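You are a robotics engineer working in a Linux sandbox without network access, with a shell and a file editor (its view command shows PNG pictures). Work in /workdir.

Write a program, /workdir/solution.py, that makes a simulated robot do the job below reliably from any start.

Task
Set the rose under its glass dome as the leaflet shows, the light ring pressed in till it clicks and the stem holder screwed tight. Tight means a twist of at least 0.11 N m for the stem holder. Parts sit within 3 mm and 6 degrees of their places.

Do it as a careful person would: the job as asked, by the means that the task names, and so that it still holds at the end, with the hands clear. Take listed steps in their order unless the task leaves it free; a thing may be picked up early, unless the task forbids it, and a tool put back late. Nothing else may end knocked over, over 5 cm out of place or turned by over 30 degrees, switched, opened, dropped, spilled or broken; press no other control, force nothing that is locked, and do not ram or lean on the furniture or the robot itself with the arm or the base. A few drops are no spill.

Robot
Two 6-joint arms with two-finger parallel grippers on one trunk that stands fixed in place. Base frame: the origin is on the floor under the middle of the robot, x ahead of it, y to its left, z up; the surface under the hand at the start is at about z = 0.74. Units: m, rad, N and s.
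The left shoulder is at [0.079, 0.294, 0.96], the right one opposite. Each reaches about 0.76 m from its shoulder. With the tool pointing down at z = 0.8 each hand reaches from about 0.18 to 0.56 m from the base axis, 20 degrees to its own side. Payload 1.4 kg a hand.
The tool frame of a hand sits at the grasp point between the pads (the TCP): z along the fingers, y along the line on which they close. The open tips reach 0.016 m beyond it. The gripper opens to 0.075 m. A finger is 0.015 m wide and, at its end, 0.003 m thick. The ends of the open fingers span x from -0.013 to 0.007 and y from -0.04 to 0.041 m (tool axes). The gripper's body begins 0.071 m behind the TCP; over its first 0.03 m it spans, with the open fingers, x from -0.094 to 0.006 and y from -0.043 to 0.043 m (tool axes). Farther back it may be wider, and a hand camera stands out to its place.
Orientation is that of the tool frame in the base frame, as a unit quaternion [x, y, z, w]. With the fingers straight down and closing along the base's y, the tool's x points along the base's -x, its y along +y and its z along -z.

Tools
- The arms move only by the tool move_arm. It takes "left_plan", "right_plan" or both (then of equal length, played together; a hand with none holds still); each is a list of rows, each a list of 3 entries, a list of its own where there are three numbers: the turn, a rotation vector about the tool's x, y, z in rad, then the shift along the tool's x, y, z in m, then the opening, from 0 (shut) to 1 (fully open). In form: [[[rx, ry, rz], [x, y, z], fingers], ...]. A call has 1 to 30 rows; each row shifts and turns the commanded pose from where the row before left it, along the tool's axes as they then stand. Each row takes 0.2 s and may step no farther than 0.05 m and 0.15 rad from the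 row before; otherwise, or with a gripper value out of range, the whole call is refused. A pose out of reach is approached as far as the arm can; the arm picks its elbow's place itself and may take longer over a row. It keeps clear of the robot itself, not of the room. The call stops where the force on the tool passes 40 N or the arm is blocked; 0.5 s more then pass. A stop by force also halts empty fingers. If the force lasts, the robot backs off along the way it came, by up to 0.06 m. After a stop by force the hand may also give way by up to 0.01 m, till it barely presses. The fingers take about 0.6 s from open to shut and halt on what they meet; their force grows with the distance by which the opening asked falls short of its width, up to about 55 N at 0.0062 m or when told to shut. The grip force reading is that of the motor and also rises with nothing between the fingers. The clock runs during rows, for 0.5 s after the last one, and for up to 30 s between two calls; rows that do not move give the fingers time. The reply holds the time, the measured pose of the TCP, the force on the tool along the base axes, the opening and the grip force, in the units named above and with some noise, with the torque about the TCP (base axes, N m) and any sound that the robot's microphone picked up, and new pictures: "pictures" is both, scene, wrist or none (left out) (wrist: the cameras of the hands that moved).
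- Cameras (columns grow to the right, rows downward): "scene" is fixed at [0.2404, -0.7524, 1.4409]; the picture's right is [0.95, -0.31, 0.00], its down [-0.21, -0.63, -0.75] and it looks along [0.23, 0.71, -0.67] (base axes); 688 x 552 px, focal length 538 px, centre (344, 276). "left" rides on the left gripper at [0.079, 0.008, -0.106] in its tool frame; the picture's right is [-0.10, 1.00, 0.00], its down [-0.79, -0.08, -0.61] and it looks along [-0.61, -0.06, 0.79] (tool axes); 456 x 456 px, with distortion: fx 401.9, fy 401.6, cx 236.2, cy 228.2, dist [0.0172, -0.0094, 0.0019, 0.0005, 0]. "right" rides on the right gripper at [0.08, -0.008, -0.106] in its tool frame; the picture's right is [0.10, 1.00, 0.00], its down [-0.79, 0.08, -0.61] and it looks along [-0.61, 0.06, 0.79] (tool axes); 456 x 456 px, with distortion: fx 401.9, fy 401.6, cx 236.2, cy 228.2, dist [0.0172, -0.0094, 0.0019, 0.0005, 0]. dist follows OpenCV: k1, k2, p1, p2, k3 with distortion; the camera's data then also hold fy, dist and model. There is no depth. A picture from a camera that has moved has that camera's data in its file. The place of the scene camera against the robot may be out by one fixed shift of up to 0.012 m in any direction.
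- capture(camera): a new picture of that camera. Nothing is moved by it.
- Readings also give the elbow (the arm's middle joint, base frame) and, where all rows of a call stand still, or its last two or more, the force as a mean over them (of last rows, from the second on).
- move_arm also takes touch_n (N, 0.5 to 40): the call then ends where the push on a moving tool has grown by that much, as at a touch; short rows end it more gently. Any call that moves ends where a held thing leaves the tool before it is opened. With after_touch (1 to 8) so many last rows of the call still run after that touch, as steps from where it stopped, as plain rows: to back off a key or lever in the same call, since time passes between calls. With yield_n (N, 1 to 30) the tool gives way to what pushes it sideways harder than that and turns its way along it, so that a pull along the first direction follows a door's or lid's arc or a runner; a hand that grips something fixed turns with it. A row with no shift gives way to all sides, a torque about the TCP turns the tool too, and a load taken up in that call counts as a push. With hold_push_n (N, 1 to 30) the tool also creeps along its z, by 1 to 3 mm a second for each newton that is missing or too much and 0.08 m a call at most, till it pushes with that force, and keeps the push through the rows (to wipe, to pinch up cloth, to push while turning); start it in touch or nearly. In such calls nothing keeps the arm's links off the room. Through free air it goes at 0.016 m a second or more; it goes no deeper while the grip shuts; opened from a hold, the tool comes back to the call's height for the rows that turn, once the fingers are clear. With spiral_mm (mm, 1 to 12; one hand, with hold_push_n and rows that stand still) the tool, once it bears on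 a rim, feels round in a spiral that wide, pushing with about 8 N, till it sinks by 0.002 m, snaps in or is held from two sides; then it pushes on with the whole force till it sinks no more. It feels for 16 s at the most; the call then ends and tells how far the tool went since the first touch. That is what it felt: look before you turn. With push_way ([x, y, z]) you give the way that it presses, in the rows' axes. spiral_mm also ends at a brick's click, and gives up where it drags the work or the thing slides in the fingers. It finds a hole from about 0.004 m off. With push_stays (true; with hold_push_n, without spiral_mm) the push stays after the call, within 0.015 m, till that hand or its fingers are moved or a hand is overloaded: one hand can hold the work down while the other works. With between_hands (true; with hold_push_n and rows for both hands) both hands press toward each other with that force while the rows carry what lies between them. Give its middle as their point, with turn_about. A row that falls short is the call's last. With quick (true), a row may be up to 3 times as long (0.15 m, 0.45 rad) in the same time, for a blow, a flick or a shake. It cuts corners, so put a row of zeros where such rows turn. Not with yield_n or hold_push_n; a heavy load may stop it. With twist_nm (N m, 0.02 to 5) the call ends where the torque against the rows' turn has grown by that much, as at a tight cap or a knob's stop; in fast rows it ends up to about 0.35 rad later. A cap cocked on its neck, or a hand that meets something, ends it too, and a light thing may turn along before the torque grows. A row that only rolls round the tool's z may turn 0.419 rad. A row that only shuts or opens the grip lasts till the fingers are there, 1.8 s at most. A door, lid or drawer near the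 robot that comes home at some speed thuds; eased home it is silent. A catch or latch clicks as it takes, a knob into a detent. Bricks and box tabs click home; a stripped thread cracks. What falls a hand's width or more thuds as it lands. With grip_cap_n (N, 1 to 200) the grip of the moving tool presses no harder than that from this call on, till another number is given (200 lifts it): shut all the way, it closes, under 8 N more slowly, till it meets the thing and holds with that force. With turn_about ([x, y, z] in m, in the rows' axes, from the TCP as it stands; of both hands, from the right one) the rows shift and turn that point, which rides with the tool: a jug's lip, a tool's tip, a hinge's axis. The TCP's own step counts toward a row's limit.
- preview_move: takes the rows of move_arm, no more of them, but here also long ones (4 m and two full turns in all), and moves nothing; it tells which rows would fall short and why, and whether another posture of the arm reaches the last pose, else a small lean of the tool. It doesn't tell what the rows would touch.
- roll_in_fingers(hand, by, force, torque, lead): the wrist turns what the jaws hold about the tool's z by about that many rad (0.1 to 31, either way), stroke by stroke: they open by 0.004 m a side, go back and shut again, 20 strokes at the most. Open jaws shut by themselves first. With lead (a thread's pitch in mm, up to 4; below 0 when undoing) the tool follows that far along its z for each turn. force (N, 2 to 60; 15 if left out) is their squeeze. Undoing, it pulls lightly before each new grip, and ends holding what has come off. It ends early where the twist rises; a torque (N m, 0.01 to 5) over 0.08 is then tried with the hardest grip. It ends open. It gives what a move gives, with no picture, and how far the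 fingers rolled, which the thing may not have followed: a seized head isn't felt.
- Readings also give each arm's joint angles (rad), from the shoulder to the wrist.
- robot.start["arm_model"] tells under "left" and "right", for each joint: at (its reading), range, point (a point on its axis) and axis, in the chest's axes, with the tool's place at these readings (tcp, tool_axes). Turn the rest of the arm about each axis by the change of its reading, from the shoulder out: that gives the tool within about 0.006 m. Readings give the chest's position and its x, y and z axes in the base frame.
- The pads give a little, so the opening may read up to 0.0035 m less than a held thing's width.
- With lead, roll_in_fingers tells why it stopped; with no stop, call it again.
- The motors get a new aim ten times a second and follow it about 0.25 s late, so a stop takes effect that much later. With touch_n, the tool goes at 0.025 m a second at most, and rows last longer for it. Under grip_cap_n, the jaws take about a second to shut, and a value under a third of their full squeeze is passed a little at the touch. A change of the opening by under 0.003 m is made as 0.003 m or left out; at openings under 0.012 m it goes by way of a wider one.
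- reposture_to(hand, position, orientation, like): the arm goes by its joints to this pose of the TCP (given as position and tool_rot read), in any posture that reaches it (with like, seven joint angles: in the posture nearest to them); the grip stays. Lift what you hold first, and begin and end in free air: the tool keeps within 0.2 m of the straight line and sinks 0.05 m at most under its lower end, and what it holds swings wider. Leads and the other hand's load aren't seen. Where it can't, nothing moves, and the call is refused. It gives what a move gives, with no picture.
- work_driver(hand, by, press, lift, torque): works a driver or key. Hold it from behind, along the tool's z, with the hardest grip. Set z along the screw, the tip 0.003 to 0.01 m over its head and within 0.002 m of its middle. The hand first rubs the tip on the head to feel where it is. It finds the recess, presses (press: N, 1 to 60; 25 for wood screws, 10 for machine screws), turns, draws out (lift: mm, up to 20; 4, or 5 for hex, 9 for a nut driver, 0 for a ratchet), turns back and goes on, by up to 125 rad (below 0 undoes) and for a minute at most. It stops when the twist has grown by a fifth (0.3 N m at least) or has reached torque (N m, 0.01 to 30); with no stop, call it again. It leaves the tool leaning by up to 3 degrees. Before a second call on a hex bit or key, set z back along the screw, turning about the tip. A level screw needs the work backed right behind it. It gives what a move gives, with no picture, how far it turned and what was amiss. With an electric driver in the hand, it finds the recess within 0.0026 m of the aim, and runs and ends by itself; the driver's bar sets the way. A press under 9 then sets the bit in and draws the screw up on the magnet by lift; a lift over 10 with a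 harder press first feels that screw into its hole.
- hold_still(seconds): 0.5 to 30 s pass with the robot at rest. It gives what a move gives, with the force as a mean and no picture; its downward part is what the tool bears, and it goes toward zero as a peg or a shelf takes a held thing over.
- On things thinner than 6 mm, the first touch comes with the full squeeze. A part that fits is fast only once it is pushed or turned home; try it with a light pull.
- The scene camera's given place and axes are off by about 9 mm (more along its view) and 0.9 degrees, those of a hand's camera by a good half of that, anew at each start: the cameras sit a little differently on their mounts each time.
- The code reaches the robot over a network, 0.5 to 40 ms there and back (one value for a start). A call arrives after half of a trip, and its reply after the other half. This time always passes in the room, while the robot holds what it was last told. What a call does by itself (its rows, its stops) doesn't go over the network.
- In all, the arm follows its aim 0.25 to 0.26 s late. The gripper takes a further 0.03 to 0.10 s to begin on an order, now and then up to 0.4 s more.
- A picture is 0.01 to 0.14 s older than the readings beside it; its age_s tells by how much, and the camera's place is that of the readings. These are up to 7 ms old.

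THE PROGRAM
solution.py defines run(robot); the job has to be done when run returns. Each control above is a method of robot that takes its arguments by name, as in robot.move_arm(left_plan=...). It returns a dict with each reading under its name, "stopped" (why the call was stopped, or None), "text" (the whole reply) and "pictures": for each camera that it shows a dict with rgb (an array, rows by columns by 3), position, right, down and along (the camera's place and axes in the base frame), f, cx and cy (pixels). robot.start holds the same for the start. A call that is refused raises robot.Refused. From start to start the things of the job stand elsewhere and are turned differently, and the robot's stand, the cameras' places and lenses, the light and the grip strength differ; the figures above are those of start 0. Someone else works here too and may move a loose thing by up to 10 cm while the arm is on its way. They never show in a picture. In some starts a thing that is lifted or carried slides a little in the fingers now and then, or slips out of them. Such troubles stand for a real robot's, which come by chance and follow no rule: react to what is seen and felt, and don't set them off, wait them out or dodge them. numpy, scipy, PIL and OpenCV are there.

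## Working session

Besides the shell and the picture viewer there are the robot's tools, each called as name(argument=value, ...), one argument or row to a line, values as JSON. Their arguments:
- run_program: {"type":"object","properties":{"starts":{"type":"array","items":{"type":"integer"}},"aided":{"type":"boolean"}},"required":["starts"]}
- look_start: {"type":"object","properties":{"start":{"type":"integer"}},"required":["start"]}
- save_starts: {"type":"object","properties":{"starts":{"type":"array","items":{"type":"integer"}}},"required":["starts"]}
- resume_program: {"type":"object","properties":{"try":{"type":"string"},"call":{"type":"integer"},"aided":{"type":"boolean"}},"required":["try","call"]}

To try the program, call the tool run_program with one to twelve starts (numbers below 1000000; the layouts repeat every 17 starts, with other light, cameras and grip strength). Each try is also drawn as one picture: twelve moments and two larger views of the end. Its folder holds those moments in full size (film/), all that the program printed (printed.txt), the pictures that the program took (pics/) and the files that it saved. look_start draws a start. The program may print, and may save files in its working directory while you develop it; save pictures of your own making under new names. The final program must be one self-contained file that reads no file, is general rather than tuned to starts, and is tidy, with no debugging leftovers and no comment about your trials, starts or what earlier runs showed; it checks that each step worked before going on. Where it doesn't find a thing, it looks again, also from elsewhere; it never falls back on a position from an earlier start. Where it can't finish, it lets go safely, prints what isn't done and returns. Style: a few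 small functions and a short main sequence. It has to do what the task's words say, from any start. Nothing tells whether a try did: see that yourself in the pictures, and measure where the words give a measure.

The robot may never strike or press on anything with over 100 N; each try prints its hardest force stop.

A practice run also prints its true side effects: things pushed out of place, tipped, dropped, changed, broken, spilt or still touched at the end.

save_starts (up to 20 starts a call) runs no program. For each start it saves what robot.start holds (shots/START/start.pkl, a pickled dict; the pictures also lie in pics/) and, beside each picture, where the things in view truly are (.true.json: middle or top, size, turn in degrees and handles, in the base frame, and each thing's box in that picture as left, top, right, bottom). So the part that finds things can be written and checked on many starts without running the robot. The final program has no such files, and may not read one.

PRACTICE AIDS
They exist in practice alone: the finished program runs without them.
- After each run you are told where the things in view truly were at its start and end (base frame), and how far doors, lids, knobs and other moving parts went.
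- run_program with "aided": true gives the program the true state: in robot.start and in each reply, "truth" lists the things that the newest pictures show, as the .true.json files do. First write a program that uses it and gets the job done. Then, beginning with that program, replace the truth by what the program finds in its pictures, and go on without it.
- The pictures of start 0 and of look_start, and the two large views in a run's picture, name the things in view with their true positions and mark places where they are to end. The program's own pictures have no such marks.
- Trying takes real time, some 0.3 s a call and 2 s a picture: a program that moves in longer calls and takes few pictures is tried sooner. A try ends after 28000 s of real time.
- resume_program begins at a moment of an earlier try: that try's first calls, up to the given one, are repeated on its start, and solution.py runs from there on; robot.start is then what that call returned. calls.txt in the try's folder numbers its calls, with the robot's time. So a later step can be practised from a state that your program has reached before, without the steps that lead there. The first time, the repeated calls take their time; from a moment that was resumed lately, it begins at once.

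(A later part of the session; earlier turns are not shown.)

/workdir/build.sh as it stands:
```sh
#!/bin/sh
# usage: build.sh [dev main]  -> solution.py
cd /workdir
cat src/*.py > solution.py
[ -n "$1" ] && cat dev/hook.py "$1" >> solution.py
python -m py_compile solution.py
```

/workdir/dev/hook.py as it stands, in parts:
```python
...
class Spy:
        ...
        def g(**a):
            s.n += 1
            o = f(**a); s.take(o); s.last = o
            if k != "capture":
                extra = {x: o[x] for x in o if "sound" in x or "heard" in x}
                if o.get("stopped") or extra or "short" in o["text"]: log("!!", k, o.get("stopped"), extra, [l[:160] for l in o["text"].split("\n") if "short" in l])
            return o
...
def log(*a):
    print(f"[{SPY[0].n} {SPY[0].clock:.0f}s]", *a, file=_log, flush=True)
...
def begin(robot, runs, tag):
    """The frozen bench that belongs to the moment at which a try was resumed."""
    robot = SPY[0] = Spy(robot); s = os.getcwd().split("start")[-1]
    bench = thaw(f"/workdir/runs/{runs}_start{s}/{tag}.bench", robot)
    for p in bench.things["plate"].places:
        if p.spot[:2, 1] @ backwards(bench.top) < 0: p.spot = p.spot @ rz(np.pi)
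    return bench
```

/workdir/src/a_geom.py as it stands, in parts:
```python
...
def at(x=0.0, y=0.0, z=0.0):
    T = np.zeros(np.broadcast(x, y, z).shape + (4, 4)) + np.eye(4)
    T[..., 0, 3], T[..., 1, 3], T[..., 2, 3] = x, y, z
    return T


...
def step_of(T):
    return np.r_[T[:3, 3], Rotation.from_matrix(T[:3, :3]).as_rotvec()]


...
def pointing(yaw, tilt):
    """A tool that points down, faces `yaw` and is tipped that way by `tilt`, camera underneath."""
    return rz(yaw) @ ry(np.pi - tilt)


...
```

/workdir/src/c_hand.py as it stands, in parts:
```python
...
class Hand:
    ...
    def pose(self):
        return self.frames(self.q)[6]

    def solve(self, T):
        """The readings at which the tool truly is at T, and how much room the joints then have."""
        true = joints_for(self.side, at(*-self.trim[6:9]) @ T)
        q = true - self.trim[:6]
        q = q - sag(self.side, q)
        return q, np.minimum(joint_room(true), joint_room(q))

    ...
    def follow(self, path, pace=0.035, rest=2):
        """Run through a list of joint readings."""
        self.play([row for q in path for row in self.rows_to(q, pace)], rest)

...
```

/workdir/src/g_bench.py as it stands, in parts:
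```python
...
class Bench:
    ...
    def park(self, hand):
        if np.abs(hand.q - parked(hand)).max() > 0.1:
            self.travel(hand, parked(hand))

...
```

```bash
cd /workdir && cat src/h_plan.py src/i_work.py
```

```text
# ---------------------------------------------------------------- choosing grips and ways

class Grip:
    """A tool pose on a part: the pads close on its axis at a height, from a yaw and with a tilt."""

    def __init__(self, height, width, opening, yaw, tilt, merit=1.0):
        self.pose = at(z=height / 1000) @ pointing(radians(yaw), radians(tilt)) @ at(-0.002, 0, -0.011)
        self.width, self.opening, self.merit = width / 1000, opening / 1000, merit


class Handling:
    """How a part is handled: the turn in degrees that leaves it the same, the squeeze, its seat on
    the plinth, the heights above that (mm) at which it is lined up, and its grips."""

    def __init__(self, period, force, seat, stages, grips):
        self.turns, self.force, self.seat, self.grips = rz(around(period)), force, seat, grips
        self.stages = np.array(stages) / 1000
        self.lift = max(self.stages[0], 0.03)


def easy(tilt, best=10):
    return 1 - abs(tilt - best) / 120


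TILTS = (-15, 0, 15, 25, 35, 42, 47, 52)
HEAVY = ("plinth", "dome")
HANDLING = {
    "plinth": Handling(360, 55, None, (30,),
                       [Grip(44, 5, 30, yaw, tilt, easy(2 * tilt, 0)) for yaw in range(0, 360, 20) for tilt in (0, 15, 30, 42, 52)]),
    "ring": Handling(15, 15, at(z=0.021), (45, 11), [Grip(11, 58, 75, 0, tilt, easy(tilt)) for tilt in TILTS]),
    "moss": Handling(15, 4, at(z=0.021), (47, 37), [Grip(19, 38, 56, 0, tilt, easy(tilt)) for tilt in TILTS]),
    "holder": Handling(15, 30, at(z=0.045), (25, 13),
                       [Grip(25, 13.5, 36, 0, tilt, 0.5 if tilt else 1) for tilt in (0, 30, -33, -40, 48, 55, 62, 70, 85, 105, 125, 140, 150)]),
    "sprig": Handling(180, 8, at(z=0.056), (40, 28),
                      [Grip(13, 21, 42, yaw, tilt, easy(tilt) * (1 if min(yaw, 180 - yaw) < 25 else 0.5))
                       for yaw in range(0, 180, 20) for tilt in TILTS]),
    "rose": Handling(15, 4, at(z=0.058), (40, 26),
                     [Grip(62, 40, 66, 0, tilt, easy(tilt, 62)) for tilt in (-55, -45, 50, 56, 62, 68, 74, 90, 110, 130)]),
    "dome": Handling(15, 40, at(z=0.025), (135, 60, 8), [Grip(157, 21, 50, 0, tilt, easy(tilt, 40)) for tilt in (20, 30, 40, 50, 60, 70)]),
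    "plate": Handling(360, 15, at(0, -0.056, 0.028), (25, 12),
                      [Grip(19, 40, 54, 90, tilt) for tilt in (48, 54)]
                      + [Grip(21, 3, 12, yaw, tilt, 0.5) for yaw in (0, 180) for tilt in (-36, -43)])}


def ease(hand, thing, poses, grip, obstacles):
    """How well a hand can hold a thing at and above some poses, for each of its turns: 0 to 1."""
    handling = HANDLING[thing.name]
    tools = poses[..., None, :, :] @ handling.turns @ grip.pose
    score = 1.0 * (np.abs(tools[..., 2, 1]) < 0.1)
    for height in (0, handling.lift):
        q, room = hand.solve(at(z=height) @ tools[score > 0])
        marks = np.clip((room - 0.02) / 0.3, 0, 1) * (1 - 0.12 * np.abs(q[:, 4:]).sum(1))
        fingers, rest = gaps(hand, q[marks > 0], grip.opening, obstacles)
        marks[marks > 0] *= np.clip(fingers / 0.008, 0, 1) ** 0.7 * np.clip((rest - 0.002) / 0.025, 0, 1) ** 0.7
        score[score > 0] = np.minimum(score[score > 0], marks)
    return score


def free_spots(bench, thing, step):
    """Spots on the table where a thing fits, and how roomy they are: 0 to 1."""
    bare = (bench.obstacles(thing).layers[0] == 0) & (bench.top > 0)
    spare = cv2.distanceTransform(bare.astype(np.uint8), cv2.DIST_L2, 5)[::step, ::step] * CELL - thing.radius
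    spots = GROUND[::step, ::step]
    reach = np.minimum(*[norm(spots - shoulder(side)[:2], axis=-1) for side in (1, -1)])
    good = (spare > 0.008) & (reach < 0.58) & (np.abs(spots[..., 1]) < 0.45)
    return at(*spots[good].T, TABLE), np.minimum(spare[good] / 0.03, 1)


def stopovers(bench, thing):
    """Where a thing can be put down on its way: the pose it is let go in, the one it ends in, and their merit."""
    spots, merit = free_spots(bench, thing, 9)
    best = np.argsort(0.5 * norm(spots[:, :2, 3] - (0.38, 0), axis=1) - merit)[:80:2]
    let_go, ends, merits = [], [], []
    for rest, period in thing.rests:
        tipped = thing.name == "holder" and not period
        for yaw in radians(np.arange(0, 360 if tipped else max(period, 1), 30)):
            ends.append(spots[best] @ rz(yaw) @ rest)
            let_go.append(ends[-1] @ at(z=0.0034) @ ry(0.26) if tipped else ends[-1])
            merits.append(merit[best])
    return np.concatenate(let_go), np.concatenate(ends), np.concatenate(merits)


def plan(bench, thing, goals):
    """The next move of a thing towards any of some poses, by way of the table if need be.

    Gives the hand, the grip, the poses at which the thing is taken and let go, and whether that is a goal.
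    """
    handling, obstacles = HANDLING[thing.name], bench.obstacles(thing)
    if thing.carrier in bench.hands:
        options, taking = [(thing.carrier, thing.grip)], np.ones((1, 1))
    else:
        options = [(hand, grip) for hand in bench.hands for grip in handling.grips]
        taking = np.array([grip.merit * ease(hand, thing, thing.pose, grip, obstacles) for hand, grip in options])

    def table_of(poses):
        return np.array([ease(hand, thing, poses, grip, obstacles).max(-1) for hand, grip in options])

    def seating(options):
        return np.array([ease(hand, thing, goals, grip, obstacles).max(-1) * (thing.name != "holder" or grip.merit == 1)
                         for hand, grip in options])

    targets, worth = goals, seating(options)
    if (taking.max(1) * worth.max(1)).max() < 0.06 and not thing.stand:
        let_go, ends, merit = stopovers(bench, thing)
        everyone = [(hand, grip) for hand in bench.hands for grip in handling.grips]
        putting = np.array([ease(hand, thing, let_go, grip, obstacles).max(-1) for hand, grip in everyone]) * merit
        picking = np.array([ease(hand, thing, ends, grip, obstacles).max(-1) * grip.merit for hand, grip in everyone])
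        onward = last = seating(everyone).max(1)
        for _ in range(2):
            value = putting * 0.15 * (picking * onward[:, None]).max(0)
            onward = np.maximum(last, value.max(1))
        targets, worth = np.concatenate([goals, let_go]), np.c_[worth, value[[everyone.index(o) for o in options]]]
    total = taking.max(1)[:, None] * worth
    if not total.any():
        raise Trouble(f"no way to move the {thing.name}")
    k, target = np.unravel_index(total.argmax(), total.shape)
    hand, grip = options[k]
    landing = targets[target] @ handling.turns[ease(hand, thing, targets[target], grip, obstacles).argmax()]
    return hand, grip, thing.pose @ handling.turns[taking[k].argmax()], landing, target < len(goals)


ORDER = ["ring", "moss", "holder", "sprig", "rose", "dome", "plate"]


def choose_site(bench):
    """Poses for the plinth at which the hands can best fit all the parts, the nearer the better."""
    plinth, (spots, merit) = bench.plinth, free_spots(bench, bench.plinth, 5)
    spots, merit = np.concatenate([[at(*plinth.pose[:3, 3])], spots]), np.r_[1, merit]
    merit *= np.exp(-3 * norm(spots[:, :3, 3] - plinth.pose[:3, 3], axis=1))
    yaws = heading(plinth.pose[:3, 0]) + around(15)
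    score = merit[:, None] * (0.85 + 0.15 * np.cos(around(15)))
    for name in ("holder", "plate", "dome", "rose", "ring", "moss"):
        best = np.argsort(-score.max(1))[:400 if name == "holder" else 60]
        spots, score, part, handling = spots[best], score[best], bench.things[name], HANDLING[name]
        obstacles = bench.obstacles(plinth, *[bench.things[other] for other in ORDER[:ORDER.index(name) + 1]])
        seats = spots[:, None] @ rz(yaws if name == "plate" else yaws[:1]) @ handling.seat
        marks = 0
        for hand in bench.hands:
            for grip in handling.grips[:1 if name == "holder" else None]:
                taking = grip.merit * ease(hand, part, part.pose, grip, obstacles).max()
                if name == "holder":
                    marks = np.maximum(marks, ease(hand, part, seats, grip, obstacles).mean(-1) ** 1.5)
                elif taking or name != "plate":
                    marks = np.maximum(marks, max(taking, 0.08 * (name != "plate")) * ease(hand, part, seats, grip, obstacles).max(-1))
        score = score * marks
    if not score.any():
        raise Trouble("no room for the plinth within reach")
    k, yaw = np.nonzero(score > 0.85 * score.max())
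    return spots[k] @ rz(yaws[yaw]), score.max()


# ---------------------------------------------------------------- handling the parts

def measure(views, thing, guess, spread, extra=(), behind=()):
    """Fit a thing near a guess; the spread is along and about the base's axes."""
    frame = at(*apply(guess, thing.corners.mean(0)))
    shape = [(material, apply(inv(frame) @ guess, corners)) for material, corners in thing.shape + list(extra)]
    fit = Fit(views, shape, frame, spread, (14, 10, 6, 4, 3, 3), behind)
    fit.pose = fit.pose @ inv(frame) @ guess
    return fit


def look_at_plinth(bench, hand, part):
    """A view whose camera is placed by the plinth and what is built on it."""
    plinth, view = bench.plinth, hand.look()
    built = [(material, apply(thing.offset, corners)) for thing in bench.known(part) if thing.carrier is plinth
             for material, corners in thing.shape if thing.name in ("ring", "holder")]
    hiding = [solid for thing in bench.known(plinth) if thing.carrier and thing.name in ("moss", "sprig", "rose", part.name)
              and thing.name != "dome" for solid in thing.solids()]
    fit = measure([view], plinth, plinth.pose, (4, 4, 1.5, 0.3, 0.3, 2), built, hiding)
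    note("plinth", view, fit, plinth.pose)
    view.pose, view.sure = plinth.pose @ inv(fit.pose) @ view.pose, fit.count > 60 and fit.share > 0.4
    return view


def check_hold(hand):
    thing = hand.load
    if abs(hand.width - thing.grip.width + 0.0015) > 0.004:
        thing.last_seen, thing.carrier, hand.load = thing.pose, None, None
        raise Trouble(f"the {thing.name} is not in the fingers")


def pick(bench, thing, hand, grip, source):
    """Come over a thing, make sure of where it is, and lift it."""
    handling = HANDLING[thing.name]
    bench.park(hand.other)
    hand.open(grip.opening)
    hover = at(z=0.035) @ source @ grip.pose
    bench.travel(hand, hand.solve(hover)[0])
    hand.settle(hover, 0.002)
    view = hand.look()
    stand = [] if thing.carrier else [(material, apply(inv(source) @ thing.place.spot, corners)) for material, corners in thing.stand]
    fit = measure([view], thing, source, (5, 5, 1, 0.3, 0.3, 5), stand)
    note(thing.name, view, fit, source)
    if fit.share < 0.5 or fit.count < 25 or norm((fit.pose - source) @ np.r_[thing.corners.mean(0), 1]) > 0.012:
        bench.study(view)
        raise Trouble(f"the {thing.name} is not where it was seen")
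    hand.slide(at(z=0.02) @ fit.pose @ grip.pose)
    hand.lower(fit.pose @ grip.pose)
    hand.shut(handling.force)
    offset = inv(hand.pose) @ fit.pose
    thing.offset = at(y=-(offset @ grip.pose)[1, 3]) @ offset
    thing.carrier, thing.grip, hand.load = hand, grip, thing
    thing.places = thing.places if thing.stand else []
    note_grip(hand)
    check_hold(hand)
    hand.slide(at(z=0.03 if thing.name != "dome" else 0.02) @ hand.pose, within=0.003)
    check_hold(hand)


def let_go(hand, rise):
    thing = hand.load
    hand.open(thing.grip.opening)
    thing.last_seen, thing.carrier, hand.load = thing.pose, None, None
    hand.slide(at(z=rise) @ hand.pose, within=0.004)


def set_down(bench, thing, landing):
    """Put what a hand holds on the table."""
    hand = thing.carrier
    bench.park(hand.other)
    bench.travel(hand, hand.solve(at(z=0.025) @ landing @ inv(thing.offset))[0])
    check_hold(hand)
    view = hand.look()
    fit = measure([view], thing, thing.pose, (2, 2, 2, 3, 3, 3))
    note(thing.name + " in hand", view, fit, thing.pose)
    if fit.count > 25:
        thing.offset = inv(hand.pose) @ fit.pose
    hand.slide(at(z=0.012) @ landing @ inv(thing.offset))
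    hand.lower(at(z=-0.001) @ landing @ inv(thing.offset), 0.008 if thing.name in HEAVY else 0.002)
    rest = min(thing.rests, key=lambda rest: abs(lean(rest[0]) - lean(landing)))
    spot = at(*apply(thing.pose, inv(rest[0])[:3, 3])) @ rz(heading(thing.pose[:3, 2] if rest[0][2, 2] < 0.5 else thing.pose[:3, 0]))
    let_go(hand, 0.035)
    thing.places = [Place(spot, rest, 45)]
    bench.study(hand.look())


def line_up(bench, part, hand):
    """Measure with both cameras where a held part is over the plinth."""
    views = [look_at_plinth(bench, each, part) for each in (hand, hand.other)]
    if not any(view.sure for view in views):
        bench.study(hand.other.look())
        raise Trouble("the plinth is not where it was seen")
    fit = measure(views, part, part.pose, (3, 3, 3, 3, 3, 3))
    for view in views: note(part.name + " held", view, fit, part.pose)
    if fit.count < 30:
        raise Trouble(f"the {part.name} is not seen in the fingers")
    part.offset = inv(hand.pose) @ fit.pose


def seat(bench, part, landing):
    """Lower what a hand holds into its seat, lining it up on the way."""
    hand, handling = part.carrier, HANDLING[part.name]
    bench.park(hand.other)
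    bench.travel(hand, hand.solve(at(z=handling.lift) @ landing @ inv(part.offset))[0])
    check_hold(hand)
    target = landing[:3, 3] + (0, 0, handling.stages[-1])
    bench.travel(hand.other, bench.viewpoint(hand.other, target, 0.22, [hand.camera(hand.q)[:3, 3]], 0.55))
    hand.settle(at(z=handling.lift) @ landing @ inv(part.offset))
    for height in handling.stages:
        if height < handling.lift:
            hand.lower(at(z=height) @ landing @ inv(part.offset))
        line_up(bench, part, hand)
        log("miss", mm(inv(landing) @ part.pose))
        hand.slide(at(z=height) @ landing @ inv(part.offset), within=0.0004)
        log("now ", mm(inv(landing) @ part.pose))
    left = hand.lower(at(z=-0.006) @ landing @ inv(part.offset))
    log("down", mm(inv(landing) @ part.pose))
    line_up(bench, part, hand)
    log("seen", mm(inv(landing) @ part.pose))


def bring(bench, thing, goals):
    """Get a thing into a hand that can take it to one of some poses; gives that pose."""
    for _ in range(8):
        bench.find(thing)
        hand, grip, source, landing, final = plan(bench, thing, goals)
        log("plan", thing.name, hand.name, mm(grip.pose)[2], np.degrees(np.pi - lean(grip.pose)).round(), landing[:3, 3], final)
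        if not hand.load:
            pick(bench, thing, hand, grip, source)
        elif final:
            return landing
        else:
            set_down(bench, thing, landing)
    raise Trouble(f"the {thing.name} could not be brought near")
```

```bash
cd /workdir && cat dev/hook.py dev/off.py dev/show.py dev/exp4.py dev/exp6.py dev/exp7.py
```

```text
# ================================================================ DEV ONLY
import pickle, time, os, sys, traceback
np.set_printoptions(precision=2, suppress=True, linewidth=200)
_log = open("log.txt", "a")
TRUE = dict(plinth='marble plinth', dome='glass dome', ring='light ring', moss='moss cushion', sprig='leaf sprig', rose='rose head', holder='stem holder', plate='name plate')
class Spy:
    """Counts calls, remembers truth."""
    def __init__(s, robot, n=0):
        s.r, s.n, s.start, s.truth = robot, n, robot.start, {}
        s.take(robot.start)
    def take(s, o):
        for t in o.get("truth") or []: s.truth[t["name"]] = t
        s.clock = o.get("clock", getattr(s, "clock", 0))
    def __getattr__(s, k):
        f = getattr(s.r, k)
        def g(**a):
            s.n += 1
            o = f(**a); s.take(o); s.last = o
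            if k != "capture":
                extra = {x: o[x] for x in o if "sound" in x or "heard" in x}
                if o.get("stopped") or extra or "short" in o["text"]: log("!!", k, o.get("stopped"), extra, [l[:160] for l in o["text"].split("\n") if "short" in l])
            return o
        return g
SPY = [None]
def log(*a):
    print(f"[{SPY[0].n} {SPY[0].clock:.0f}s]", *a, file=_log, flush=True)
def mm(T):
    v = step_of(T); return np.r_[v[:3] * 1e3, np.degrees(v[3:])].round(1)
def keep(view, tag, **more):
    o = view.hand.other
    pickle.dump(dict(name=view.hand.name, q=view.q, width=view.width, trim=view.hand.trim.copy(), pose=view.pose, other=(o.q, o.width), other_trim=o.trim.copy(),
                     picture=SPY[0].last["pictures"][view.hand.name], truth=dict(SPY[0].truth), **more), open(f"{tag}.pkl", "wb"))
_look = Hand.look
def look(self):
    v = _look(self); v.n = SPY[0].n; keep(v, f"v{v.n:04d}"); return v
Hand.look = look
def freeze(bench, tag):
    """Pickle the bench as plain state (classes by name)."""
    class P(pickle.Pickler):
        def persistent_id(s, o):
            if isinstance(o, Spy): return "robot"
            if isinstance(o, type) and globals().get(o.__name__) is o: return o.__name__
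    with open(f"{tag}.bench", "wb") as f: P(f).dump((bench, SPY[0].n, SPY[0].truth))
    log("frozen", tag)
def thaw(path, robot):
    class U(pickle.Unpickler):
        def persistent_load(s, k): return robot if k == "robot" else globals()[k]
    with open(path, "rb") as f: bench, n, truth = U(f).load()
    if robot is not None: robot.n, robot.truth = n, truth
    for name, new in make_things().items():
        old = bench.things[name]
        for p in old.places: p.rest = new.rests[[r is p.rest for r in old.rests].index(True)]
        old.__dict__.update({k: v for k, v in new.__dict__.items() if k not in old.__dict__ or k in ("shape", "rests", "stand", "corners", "radius")})
    return bench
def report(bench):
    T = SPY[0].truth; line = ""
    for n, th in bench.things.items():
        if not th.known: line += f" {n}:NONE"; continue
        t = T.get(TRUE.get(n, n)); c = apply(th.pose, (0, 0, {"rose": .0425, "holder": .017}.get(n, 0)))
        line += f" {n[:6]}:" + ("%d,%d" % tuple(((c[:2] - t["centre"][:2]) * 1e3).round()) if t else "?")
        if th.places: line += "(%d/%d)" % (th.place.belief, sorted([0] + [p.belief for p in th.places])[-2])
    log(line)
def note(what, view, fit, guess):
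    d = np.r_[(fit.pose[:3, 3] - guess[:3, 3]) * 1e3, mm(fit.pose @ inv(guess))[3:]].round(1)
    log(f"  v{view.n} {view.hand.name[0]} {what}: {d} n={fit.count} s={fit.share:.2f} w={fit.whole:.2f}")
    pickle.dump((fit.pose, view.pose), open(f"f{view.n:04d}_{what.split()[0]}.pkl", "wb"))
def note_grip(hand):
    log("  grip", hand.load.name, "w %.1f" % (hand.width * 1e3), "F", hand.reply[hand.name + "_gripper_force"], "off", mm(hand.load.offset @ hand.load.grip.pose))
_trace = open("trace.txt", "a")
def trace(hand, T, step):
    print(SPY[0].n, "%.1f" % (step * 1e3), ((hand.pose[:3, 3] - T[:3, 3]) * 1e3).round(1), mm(hand.pose @ inv(T))[3:], np.array(hand.reply.get(hand.name + "_mean force", hand.force)).round(1), file=_trace, flush=True)
def true_rel(name):
    """Truth of a part in the plinth's frame."""
    T = SPY[0].truth
    if TRUE[name] not in T: return None
    p, t = T["marble plinth"], T[TRUE[name]]
    c = apply(inv(at(*p["centre"][:2], TABLE) @ rz(radians(p["yaw"]))), np.array(t["centre"])) * 1e3
    return c.round(1), "yaw", (t["yaw"] - p["yaw"]) % 360, "tilt", t.get("tilt"), "z", np.round((np.array(t.get("foot_top_z", [0, 0])) - TABLE) * 1e3, 1)
def begin(robot, runs, tag):
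    """The frozen bench that belongs to the moment at which a try was resumed."""
    robot = SPY[0] = Spy(robot); s = os.getcwd().split("start")[-1]
    bench = thaw(f"/workdir/runs/{runs}_start{s}/{tag}.bench", robot)
    for p in bench.things["plate"].places:
        if p.spot[:2, 1] @ backwards(bench.top) < 0: p.spot = p.spot @ rz(np.pi)
    return bench
"""Offline helpers: exec the sources, rebuild kept views."""
import sys,glob,pickle,time; sys.path.insert(0,'/workdir')
exec(''.join(open(f).read() for f in sorted(glob.glob('/workdir/src/*.py'))))
from tools import load,truth,save,sheet,zoom
np.set_printoptions(precision=2,suppress=True,linewidth=180)
class FakeRobot:
    def __init__(s,start=0): s.start=load(start%17)
def pair(r):
    H={n:Hand(r,n) for n in('left','right')}; H['left'].other,H['right'].other=H['right'],H['left']; return H
def kept(path,hands=None,trim=True):
    o=pickle.load(open(path,'rb'))
    hands=hands or pair(FakeRobot()); h=hands[o['name']]
    h.other.q,h.other.width=o.get('other',(np.array([.6*h.other.side,-.3,.4,-.1,0,0]),.075))
    if trim and 'other_trim' in o: h.other.trim=o['other_trim'].copy()
    h.q,h.width=o['q'],o['width']
    if trim: h.trim=o['trim'].copy()
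    v=View(h,o['picture']); v.raw=o['picture']['rgb']; v.truth=o['truth']; v.o=o
    return v
def mm(T):
    v=step_of(T); return np.r_[v[:3]*1e3,np.degrees(v[3:])]
def crop(v,centre,half,k,draw=(),flip=True):
    """Zoomed crop round a world point; draw: list of (pixels, colour)."""
    c=np.round(v.project(np.array(centre,float))).astype(int) if len(centre)==3 else np.array(centre)
    M=np.array([[k,0,-(c[0]-half)*k],[0,k,-(c[1]-half)*k]],float)
    im=cv2.warpAffine(v.raw,M,(int(2*half*k),int(2*half*k)),flags=cv2.INTER_CUBIC)
    for uv,col in draw:
        for p in np.atleast_2d(uv)@M[:,:2].T+M[:,2]:
            if np.abs(p).max()<5000: cv2.circle(im,(int(round(p[0])),int(round(p[1]))),1,col,-1 if k>3 else 0)
    return np.ascontiguousarray(im[::-1,::-1]) if flip else im
def overlay(v,T,shape,reach=3):
    pts,n,tg,ok,_=match_shape(v,T,shape,reach); uv=v.project(apply(T,pts))
    return [(uv[ok],(0,255,255)),(uv[~ok],(255,0,255))]
def survey(s,run='007'):
    d=f'/workdir/runs/{run}_start{s}'; T,start=pickle.load(open(d+'/truth.pkl','rb')); trims,place=pickle.load(open(d+'/trim.pkl','rb'))
    r=FakeRobot(); r.start=start; hands=pair(r)
    for n in hands: hands[n].trim=trims[n]
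    fs=[f for p in ('sl','cl','sr','cr') for f in sorted(glob.glob(d+f'/{p}[0-9].pkl'))]
    return [kept(f,hands,False) for f in fs],T,np.r_[np.array(place[:2])-T['marble plinth']['centre'][:2],0]
def best_views(vs,P,n=3):
    """Views that show the points clear of the fingers, nearest first."""
    out=[]
    for v in vs:
        uv=v.project(P)
        if v.sees(uv).all(): out.append((norm(v.pose[:3,3]-P.mean(0)),v))
    return [v for d,v in sorted(out,key=lambda x:x[0])[:n]]
_h=open('/workdir/dev/hook.py').read()
exec(_h[_h.index('TRUE ='):_h.index('SPY = [None]')]); exec(_h[_h.index('def thaw'):_h.index('def report')])
def views_of(run,bench=None,last=9999):
    """All kept views of a run; with a bench, under its trims."""
    fs=[f for f in sorted(glob.glob(f'/workdir/runs/{run}/v0*.pkl')+glob.glob(f'/workdir/runs/{run}/v[1-9]*.pkl')) if int(f[-8:-4])<=last]; out=[]
    for f in fs:
        H=pair(FakeRobot())
        if bench:
            for h in bench.hands: H[h.name].trim=h.trim
        v=kept(f,H,not bench); v.n=int(f[-8:-4]); out.append(v)
    return out
"""show.py run n[:what] ... -> tmp/a.png with the fitted outlines"""
exec(open('/workdir/dev/off.py').read())
run=sys.argv[1]; ims=[]; things=make_things(); args=sys.argv[2:]; half,k,cols=120,1.4,4
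if args[0].startswith('@'): half,k,cols=eval(args.pop(0)[1:])
for a in args:
    n,*what=a.split(':'); v=kept(f'/workdir/runs/{run}/v{int(n):04d}.pkl'); draw=[]; c=(228,228)
    for w in what:
        bare=w.endswith('-'); w=w.rstrip('-')
        T,v.pose=pickle.load(open(f'/workdir/runs/{run}/f{int(n):04d}_{w}.pkl','rb'))
        if not bare: draw+=overlay(v,T,things[w].shape)
        c=np.round(v.project(apply(T,things[w].corners.mean(0)))).astype(int)
    ims.append(crop(v,c,half if what else 228,k if what else k*half/228,draw))
save('/workdir/tmp/a.png',sheet(ims,cols))
def run(robot):
    robot = SPY[0] = Spy(robot); bench = Bench(robot); t0 = time.process_time()
    try:
        bench.survey(); report(bench)
        for th in bench.things.values():
            if not th.known: bench.find(th); report(bench)
        freeze(bench, "survey")
    except Trouble as e: log("TROUBLE", e)
    except Exception: log(traceback.format_exc())
def run(robot):
    bench = begin(robot, "010", "survey"); pl = bench.plinth
    try:
        G, sc = choose_site(bench)
        set_down(bench, pl, bring(bench, pl, G)); report(bench); freeze(bench, "plinth")
        ring = bench.things["ring"]
        landing = bring(bench, ring, pl.pose[None] @ HANDLING["ring"].seat); hand = ring.carrier
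        seat(bench, ring, landing); log(true_rel("ring"))
        let_go(hand, .03); hand.other.look(); hand.look(); log(true_rel("ring")); freeze(bench, "ring")
    except Trouble as e: log("TROUBLE", e)
    except Exception: log(traceback.format_exc())
def run(robot):
    bench = begin(robot, "011", "ring"); hand = bench.hands[1]
    hand.slide(at(z=.02) @ hand.pose)
    def show(tag):
        r = hand.reply; P = np.array(r["right_position"]); J = np.array(r["right_joint angles"])
        show.first = getattr(show, "first", (P, J, hand.q))
        log(tag, ((P - show.first[0]) * 1e3).round(2), r["right_tool_rot"], np.round(np.degrees(J - show.first[1]) * 100)[[0, 1, 3, 4, 5, 6]].astype(int), np.round(np.degrees(hand.q - show.first[2]) * 100).astype(int))
    for k in range(5): hand.play([], 1); show("still")
    for k in range(2): hand.note(robot.hold_still(seconds=1)); show("hold")
    for rest in (1, 4):
        for k in range(6): hand.follow([hand.aim + radians(.1) * np.eye(6)[0]], rest=rest); show(f"j1 r{rest}")
    for k in range(8):
        T = links(-1, hand.aim)[6]; hand.follow([joints_for(-1, at(z=-.001) @ T)], rest=2); show("down")
    log(hand.reply["text"])
```

```bash
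cd /workdir && cat runs/013_start9/log.txt | cut -c1-400; echo; cat runs/012_start9/trace.txt | head -50; cat runs/011_start9/log.txt | cut -c1-200
```

```text
[207 344s] still [0. 0. 0.] [-0.367, 0.9, 0.116, 0.206] [0 0 0 0 0 0] [0 0 0 0 0 0]
[208 345s] still [0. 0. 0.] [-0.367, 0.9, 0.116, 0.206] [0 0 0 0 0 0] [0 0 0 0 0 0]
[209 346s] still [0.  0.  0.1] [-0.367, 0.9, 0.116, 0.206] [  0   0 -11   0   0   0] [ 0 -1 -1  2  0  0]
[210 346s] still [0.1 0.1 0.1] [-0.367, 0.9, 0.116, 0.206] [  0   0 -11   0   0   0] [ 0  3 -9  5  0  0]
[211 347s] still [0.1 0.1 0.1] [-0.367, 0.9, 0.116, 0.206] [  0   0 -11   0   0   0] [ 0  3 -9  5  0  0]
[211 347s] hold [0.1 0.2 0.1] [-0.367, 0.9, 0.116, 0.206] [  0  11 -11   0   0   0] [  1   5 -12   7   0  -1]
[211 347s] hold [0.2 0.2 0.1] [-0.367, 0.9, 0.116, 0.206] [  0  11 -11   0   0   0] [  0   7 -16   9   0   0]
[212 351s] j1 r1 [-0.9  1.8  0.7] [-0.367, 0.9, 0.116, 0.207] [ 11  11 -23   0   0  11] [ 23   0 -12   1 -15 -20]
[213 352s] j1 r1 [-0.3  2.8  1.2] [-0.367, 0.899, 0.117, 0.207] [ 11  11 -40   0  -6  11] [ 23  22 -63  23  -3 -19]
[214 353s] j1 r1 [-1.   2.8  1.2] [-0.368, 0.899, 0.117, 0.207] [ 23  11 -29   0  -6  11] [ 29   8 -39  13  -3 -13]
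[215 354s] j1 r1 [-1.5  3.3  1.3] [-0.369, 0.899, 0.118, 0.207] [ 34  11 -29   0  -6  11] [ 33   4 -32   7   8  -9]
[216 355s] j1 r1 [-2.3  4.7  1.1] [-0.37, 0.898, 0.118, 0.207] [ 40  11 -29   0  -6  11] [ 51  14 -45   9   3 -11]
[217 356s] j1 r1 [-2.4  4.7  1.1] [-0.37, 0.898, 0.118, 0.207] [ 52  11 -29   0  -6  11] [ 51  12 -42   7   3 -11]
[218 357s] j1 r4 [-4.5  5.1  0. ] [-0.371, 0.898, 0.118, 0.205] [69  0  0  0 -6 17] [ 68   7 -12   3   6 -17]
[219 359s] j1 r4 [-6.5  7.   0. ] [-0.373, 0.897, 0.117, 0.205] [103   0   0   0   0  11] [103   6 -11   6 -14 -20]
[220 360s] j1 r4 [-6.6  7.  -0.1] [-0.373, 0.897, 0.117, 0.205] [103   0   0   0   0  11] [104   4  -6   3 -15 -21]
[221 362s] j1 r4 [-5.9  9.   1.1] [-0.374, 0.896, 0.119, 0.207] [103  23 -52   0  -6  11] [110  19 -51   3  -1 -17]
[222 364s] j1 r4 [-6.  10.4  1.8] [-0.375, 0.896, 0.12, 0.208] [109  34 -69   0  -6  17] [120  26 -76   7   3 -17]
[223 365s] j1 r4 [-6.6 10.7  1.8] [-0.376, 0.895, 0.12, 0.208] [120  34 -69   0  -6  17] [127  18 -62  -1   3  -9]
[224 366s] down [-8.  10.1  0. ] [-0.376, 0.896, 0.119, 0.205] [132  23 -29   0  -6  17] [133  28 -50  14   1 -17]
[225 368s] down [-8.3 10.3 -0.3] [-0.376, 0.896, 0.119, 0.205] [132  34 -29   0  -6  17] [137  28 -42   6  -1 -21]
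[226 369s] down [-10.    8.4  -3. ] [-0.376, 0.897, 0.117, 0.201] [132  23  17   0  -6  17] [136  28   5  11  -6 -21]
[227 370s] down [-9.6  8.8 -3.9] [-0.376, 0.897, 0.118, 0.202] [132  23  52 -40  -6  11] [134  34  19 -24   1 -22]
[228 371s] down [-10.1   8.5  -5.1] [-0.376, 0.897, 0.118, 0.202] [132  23  69 -69  -6  17] [136  26  63 -59   1 -23]
[229 372s] down [-9.9  8.7 -5.3] [-0.376, 0.896, 0.118, 0.203] [132  34  69 -80  -6  17] [137  21  80 -83  -3 -20]
[230 373s] down [-9.9  8.7 -5.4] [-0.376, 0.897, 0.118, 0.202] [132  34  69 -80  -6  17] [136  35  52 -58   1 -23]
[231 374s] down [-10.    8.   -7.8] [-0.376, 0.897, 0.118, 0.202] [ 132   34  132 -126   -6   17] [ 131   35  108 -113    3  -19]
[231 374s] clock: 374.4
left_position: [0.4048, 0.1935, 0.8672]
left_tool_rot: [0.649, 0.696, -0.05, 0.304]
left_contact_force: [-0.2, -0.9, 0.8]
left_mean force: [-0.11, -0.07, 0.03]
left_wrist_torque: [0.04, 0.0, 0.0]
left_gripper_width: 0.03
left_gripper_force: 0.1
left_joint angles: [0.234, 0.086, 0.0, 2.29, 0.251, 1.194, -1.168]
left_elbow: [0.1012, 0.2901, 1.2231]
right_position: [0.4467, 0.0837, 0.8281]
right_tool_rot: [-0.376, 0.897, 0.118, 0.202]
right_contact_force: [0.8, -0.1, 0.5]
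right_mean force: [0.43, 0.13, 0.68]
right_wrist_torque: [-0.06, 0.0, -0.04]
right_gripper_width: 0.0745
right_gripper_force: 0.1
right_joint angles: [0.761, 0.922, 0.0, 1.121, 0.634, 1.496, -0.016]
right_elbow: [0.227, -0.1409, 1.12]
right joints allow a turn about the tool's z of: [2.094, -2.094]
chest position: [-0.0001, -0.0002, 0.9601]
chest axes: [[1.0, 0.0, 0.0], [0.0, 1.0, 0.0], [0.0, 0.0, 1.0]]

[79 177s] plan plinth left 55.0 0.0 [0.45 0.08 0.74] True
[90 204s]   v90 l plinth: [-0.8  0.8  1.7  0.2  0.2  0.2] n=380 s=0.85 w=0.83
[99 214s]   grip plinth w 5.0 F 54.8 off [-0.7  0.  10.8 -0.4 -0.4  0.2]
[103 219s] plan plinth left 55.0 0.0 [0.45 0.08 0.74] True
[105 223s]   v105 l plinth in hand: [-0.3 -0.1  0.5  0.4  0.4  0.1] n=384 s=0.89 w=0.78
[130 248s]  plinth:-2,-2(300/0) dome:1,-3(300/0) ring:0,-2(213/0) moss:3,-4(300/0) sprig:-1,0(300/0) rose:1,-12(300/40) holder:-1,-2(300/0) plate:1,-3(300/0) rose b:0,-3(285/0)
[130 248s] frozen plinth
[130 248s] plan ring right 21.2 35.0 [0.45 0.07 0.76] True
[137 267s]   v137 r ring: [ 2.  -2.  -0.8  0.1 -0.4 -4.1] n=157 s=0.84 w=0.99
[150 282s]   grip ring w 56.8 F 13.9 off [ 1.4  0.  -1.3  0.1  0.2 -0.2]
[152 284s] plan ring right 21.2 35.0 [0.45 0.07 0.76] True
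[162 303s]   v162 r plinth: [ 1.1  1.1  2.6  0.6  0.3 -0.3] n=200 s=0.90 w=0.34
[163 303s]   v163 l plinth: [-0.1  1.5 -0.7 -0.2  0.5 -0.8] n=183 s=0.54 w=0.83
[163 303s]   v162 r ring held: [-2.  -0.6 -2.2 -0.5 -0.5 -0.1] n=177 s=0.83 w=0.75
[163 303s]   v163 l ring held: [-2.  -0.6 -2.2 -0.5 -0.5 -0.1] n=177 s=0.83 w=0.75
[163 303s] miss [-1.3  2.3 41.8 -0.7 -0.1  0.2]
[167 307s] now  [ 0.3  0.1 45.2 -0.2  0.   0.1]
[183 322s]   v183 r plinth: [ 0.9  0.3  1.4 -0.   0.7  0.2] n=247 s=0.57 w=0.65
[184 322s]   v184 l plinth: [-0.4  1.6 -0.8 -0.1  0.4 -0.4] n=141 s=0.56 w=0.62
[184 322s]   v183 r ring held: [ 0.9  2.1 -2.3  3.7 -7.1 -1.3] n=111 s=0.46 w=0.83
[184 322s]   v184 l ring held: [ 0.9  2.1 -2.3  3.7 -7.1 -1.3] n=111 s=0.46 w=0.83
[184 322s] miss [ 2.5  1.5  7.9 -2.6 -7.9 -1.1]
[190 329s] now  [-0.7  0.6 10.1  0.1  0.3  0.1]
[194 333s] down [ 0.9  0.9  2.2  0.1 -0.3  0.1]
[195 333s]   v195 r plinth: [ 0.7 -0.2  1.5  0.1  0.7 -0.2] n=259 s=0.54 w=0.72
[196 333s]   v196 l plinth: [-0.7  2.  -0.7 -0.1  0.5 -0.1] n=144 s=0.55 w=0.64
[196 333s]   v195 r ring held: [-1.4 -0.9  2.8  0.8  2.9  0.8] n=148 s=0.64 w=0.79
[196 333s]   v196 l ring held: [-1.4 -0.9  2.8  0.8  2.9  0.8] n=148 s=0.64 w=0.79
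[196 333s] seen [-0.8  1.3  5.1  2.8  1.1  0.9]
[196 333s] (array([-0.,  0., 33.]), 'yaw', 157.0, 'tilt', 4, 'z', array([24., 42.]))
[200 337s] (array([-0.,  0., 32.]), 'yaw', 157.0, 'tilt', 0, 'z', array([25., 38.]))
[200 337s] frozen ring
```

```bash
cd /workdir && cat > dev/exp8.py <<'EOF'
def run(robot):
    bench = begin(robot, "011", "ring"); hand = bench.hands[1]; bench.park(hand.other)
    rng = np.random.default_rng(0)
    def shift(v, rest, n=1):
        T = hand.pose; a, b = hand.solve(np.array([T, at(*v) @ T]))[0]
        hand.follow([hand.aim + (b - a) * (k + 1) / n for k in range(n)], rest=rest)
    try:
      for tilt, yaw, xy in ((0, .6, (.42, .0)), (55, .8, (.46, .05)), (20, .2, (.47, -.2))):
        for name, step, gain, rest, n in (("4mm g1", .004, 1, 1, 1), ("4mm g.6 n4", .004, .6, 0, 4), ("2mm g.6 r0", .002, .6, 0, 1), ("2mm g.6 r2", .002, .6, 2, 1), ("2mm g0", .002, 0, 0, 1), ("1mm g.4", .001, .4, 0, 1)):
            out = []
            for rep in range(3):
                T = at(*(xy + rng.normal(0, .01, 2)), .93) @ pointing(yaw, radians(tilt))
                hand.follow([hand.solve(at(z=.028) @ T)[0]]); hand.follow([hand.solve(at(z=.02) @ T)[0]]); E = []
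                for k in range(int(round(.02 / step))):
                    miss = T[:2, 3] - hand.pose[:2, 3]
                    shift((*(gain * miss), -step), rest, n); E.append((hand.pose[:3, 3] - T[:3, 3]) * 1e3)
                E = np.array(E); low = E[len(E) // 2:]
                out.append(np.r_[norm(low[:, :2] - (0 if gain else low[0, :2]), axis=1).max(), np.sqrt((norm(low[:, :2], axis=1) ** 2).mean()), E[-1, 2], np.degrees(norm(step_of(inv(T) @ hand.pose)[3:]))])
            log(tilt, name, *np.array(out).T.round(1))
    except Exception: log(traceback.format_exc())
EOF
./build.sh dev/exp8.py
```

```text
(no output)
```

resume_program(
  try="011_start9",
  call=200,
  aided=true,
)

```text
start 9: the program ran to its end; ended at 349 s after 3 calls; force stops 0; side effects: none; picture: runs/014_start9/film.png
truly, at the start (base frame, m): marble plinth middle [0.481, 0.042, 0.767], turned 60.0 degrees; moss cushion middle [0.657, -0.014, 0.752], turned -132.0 degrees; leaf sprig middle [0.344, 0.189, 0.747], turned -49.0 degrees; rose head middle [0.522, -0.173, 0.761], turned 177.0 degrees; glass dome middle [0.535, -0.306, 0.822], turned -18.0 degrees; name plate middle [0.413, -0.3, 0.765], turned -108.0 degrees; light ring middle [0.606, -0.126, 0.746], turned 77.0 degrees; stem holder middle [0.339, -0.038, 0.751], turned -102.0 degrees; rose block middle [0.4, -0.195, 0.755], turned -90.0 degrees; plate block middle [0.413, -0.3, 0.75], turned -108.0 degrees
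truly, at the end (base frame, m): marble plinth middle [0.453, 0.075, 0.767], turned -30.0 degrees; moss cushion middle [0.657, -0.014, 0.752], turned -132.0 degrees; leaf sprig middle [0.344, 0.189, 0.747], turned -49.0 degrees; rose head middle [0.522, -0.173, 0.761], turned 177.0 degrees; glass dome middle [0.535, -0.306, 0.822], turned -18.0 degrees; name plate middle [0.413, -0.3, 0.765], turned -108.0 degrees; light ring middle [0.453, 0.075, 0.772], turned 127.0 degrees; stem holder middle [0.339, -0.038, 0.751], turned -102.0 degrees; rose block middle [0.4, -0.195, 0.755], turned -90.0 degrees; plate block middle [0.413, -0.3, 0.75], turned -108.0 degrees; leaflet middle [0.844, -0.117, 0.873], turned -92.0 degrees
```

```bash
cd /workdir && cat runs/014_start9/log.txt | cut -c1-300
```

```text
[203 349s] !! move_arm None {} ['right hand out of reach, approached as far as the arm can: row 16 (row 16: joint 4 at its end (1 is at the shoulder); short by 0.009 m and 0.035 rad)']
[203 349s] Traceback (most recent call last):
  File "solution.py", line 1444, in run
    hand.follow([hand.solve(at(z=.028) @ T)[0]]); hand.follow([hand.solve(at(z=.02) @ T)[0]]); E = []
    ~~~~~~~~~~~^^^^^^^^^^^^^^^^^^^^^^^^^^^^^^^^^
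  File "solution.py", line 487, in follow
    self.play([row for q in path for row in self.rows_to(q, pace)], rest)
    ~~~~~~~~~^^^^^^^^^^^^^^^^^^^^^^^^^^^^^^^^^^^^^^^^^^^^^^^^^^^^^^^^^^^^
  File "solution.py", line 483, in play
    raise Trouble(f"the {self.name} arm stopped: {self.reply['stopped'] or 'out of reach'}")
<run_path>.Trouble: the right arm stopped: out of reach
```

```bash
cd /workdir && sed -i 's/((0, .6, (.42, .0)), (55, .8, (.46, .05)), (20, .2, (.47, -.2)))/((0, .6, (.42, -.03)), (55, .6, (.52, -.03)), (20, .4, (.47, -.08)))/; s/), .93) @/), .83) @/' dev/exp8.py && grep -n "for tilt\|T = at" dev/exp8.py && ./build.sh dev/exp8.py
```

```text
8:      for tilt, yaw, xy in ((0, .6, (.42, -.03)), (55, .6, (.52, -.03)), (20, .4, (.47, -.08))):
12:                T = at(*(xy + rng.normal(0, .01, 2)), .83) @ pointing(yaw, radians(tilt))
```

resume_program(
  try="011_start9",
  call=200,
  aided=true,
)

```text
start 9: the program ran to its end; ended at 978 s after 650 calls; force stops 0; side effects: none; picture: runs/015_start9/film.png
truly, at the start (base frame, m): marble plinth middle [0.481, 0.042, 0.767], turned 60.0 degrees; moss cushion middle [0.657, -0.014, 0.752], turned -132.0 degrees; leaf sprig middle [0.344, 0.189, 0.747], turned -49.0 degrees; rose head middle [0.522, -0.173, 0.761], turned 177.0 degrees; glass dome middle [0.535, -0.306, 0.822], turned -18.0 degrees; name plate middle [0.413, -0.3, 0.765], turned -108.0 degrees; light ring middle [0.606, -0.126, 0.746], turned 77.0 degrees; stem holder middle [0.339, -0.038, 0.751], turned -102.0 degrees; rose block middle [0.4, -0.195, 0.755], turned -90.0 degrees; plate block middle [0.413, -0.3, 0.75], turned -108.0 degrees
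truly, at the end (base frame, m): marble plinth middle [0.453, 0.075, 0.767], turned -30.0 degrees; moss cushion middle [0.657, -0.014, 0.752], turned -132.0 degrees; leaf sprig middle [0.344, 0.189, 0.747], turned -49.0 degrees; rose head middle [0.522, -0.173, 0.761], turned 177.0 degrees; glass dome middle [0.535, -0.306, 0.822], turned -18.0 degrees; name plate middle [0.413, -0.3, 0.765], turned -108.0 degrees; light ring middle [0.453, 0.075, 0.772], turned 127.0 degrees; stem holder middle [0.339, -0.038, 0.751], turned -102.0 degrees; rose block middle [0.4, -0.195, 0.755], turned -90.0 degrees; plate block middle [0.413, -0.3, 0.75], turned -108.0 degrees; leaflet middle [0.844, -0.117, 0.873], turned -92.0 degrees; onion head middle [0.505, -0.5, 0.77], turned -90.0 degrees
```

```bash
cd /workdir && cat runs/015_start9/log.txt | cut -c1-200
```

```text
[223 370s] 0 4mm g1 [0.9 1.5 1.4] [0.8 1.2 0.9] [1.  2.3 3.5] [0.5 0.4 0.4]
[244 400s] 0 4mm g.6 n4 [2.1 0.7 0.7] [1.3 0.5 0.6] [2.4 2.8 2.9] [0.8 0.6 0.3]
[280 431s] 0 2mm g.6 r0 [1.2 0.8 1.3] [0.8 0.5 0.8] [2.5 2.7 2. ] [0.3 0.7 0.7]
[316 474s] 0 2mm g.6 r2 [1.7 1.1 1. ] [0.9 0.7 0.7] [0.3 0.7 2.6] [0.5 0.5 0.5]
[352 505s] 0 2mm g0 [0.6 1.1 0.7] [3.3 2.6 2.4] [1.8 2.9 3. ] [0.7 0.6 0.4]
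[418 559s] 0 1mm g.4 [1.3 0.9 0.8] [0.7 0.5 0.4] [2.5 1.9 2.4] [0.2 0.3 0.4]
[439 586s] 55 4mm g1 [1.2 1.3 1.1] [0.9 1.  0.7] [0.6 0.5 2.2] [0.6 0.4 0.5]
[460 614s] 55 4mm g.6 n4 [1.2 1.3 1.2] [1.  0.9 0.8] [2.4 1.6 2. ] [0.8 0.7 0.5]
[496 644s] 55 2mm g.6 r0 [1.1 1.  0.8] [0.6 0.6 0.5] [1.  0.7 1.8] [0.5 0.9 0.4]
[532 687s] 55 2mm g.6 r2 [1.3 0.5 1.1] [0.8 0.4 0.7] [1.6 1.4 1.6] [0.5 0.4 0.5]
[568 717s] 55 2mm g0 [0.9 0.7 0.9] [3.3 2.9 3.8] [1.6 2.2 1.6] [0.7 0.8 0.4]
[634 770s] 55 1mm g.4 [0.6 0.7 0.8] [0.4 0.6 0.5] [1.8 2.2 2.3] [0.5 0.6 0.5]
[655 795s] 20 4mm g1 [1.3 0.6 1.2] [0.9 0.5 1. ] [3.4 2.5 2.5] [0.6 0.6 0.6]
[676 823s] 20 4mm g.6 n4 [0.8 1.2 0.6] [0.7 0.8 0.5] [3.7 4.  3.9] [0.4 0.9 0.8]
[712 853s] 20 2mm g.6 r0 [0.8 0.9 1.1] [0.5 0.6 0.8] [4.  5.  4.4] [0.4 0.4 0.5]
[748 895s] 20 2mm g.6 r2 [1.1 0.7 0.9] [0.7 0.6 0.5] [4.3 3.2 4.3] [0.4 0.6 0.5]
[784 926s] 20 2mm g0 [0.8 0.8 0.7] [2.9 4.  3.6] [3.8 3.  5.3] [0.8 0.7 0.5]
[850 978s] 20 1mm g.4 [0.8 0.9 0.8] [0.5 0.5 0.4] [3.8 4.3 4.1] [0.7 0.8 0.5]
```

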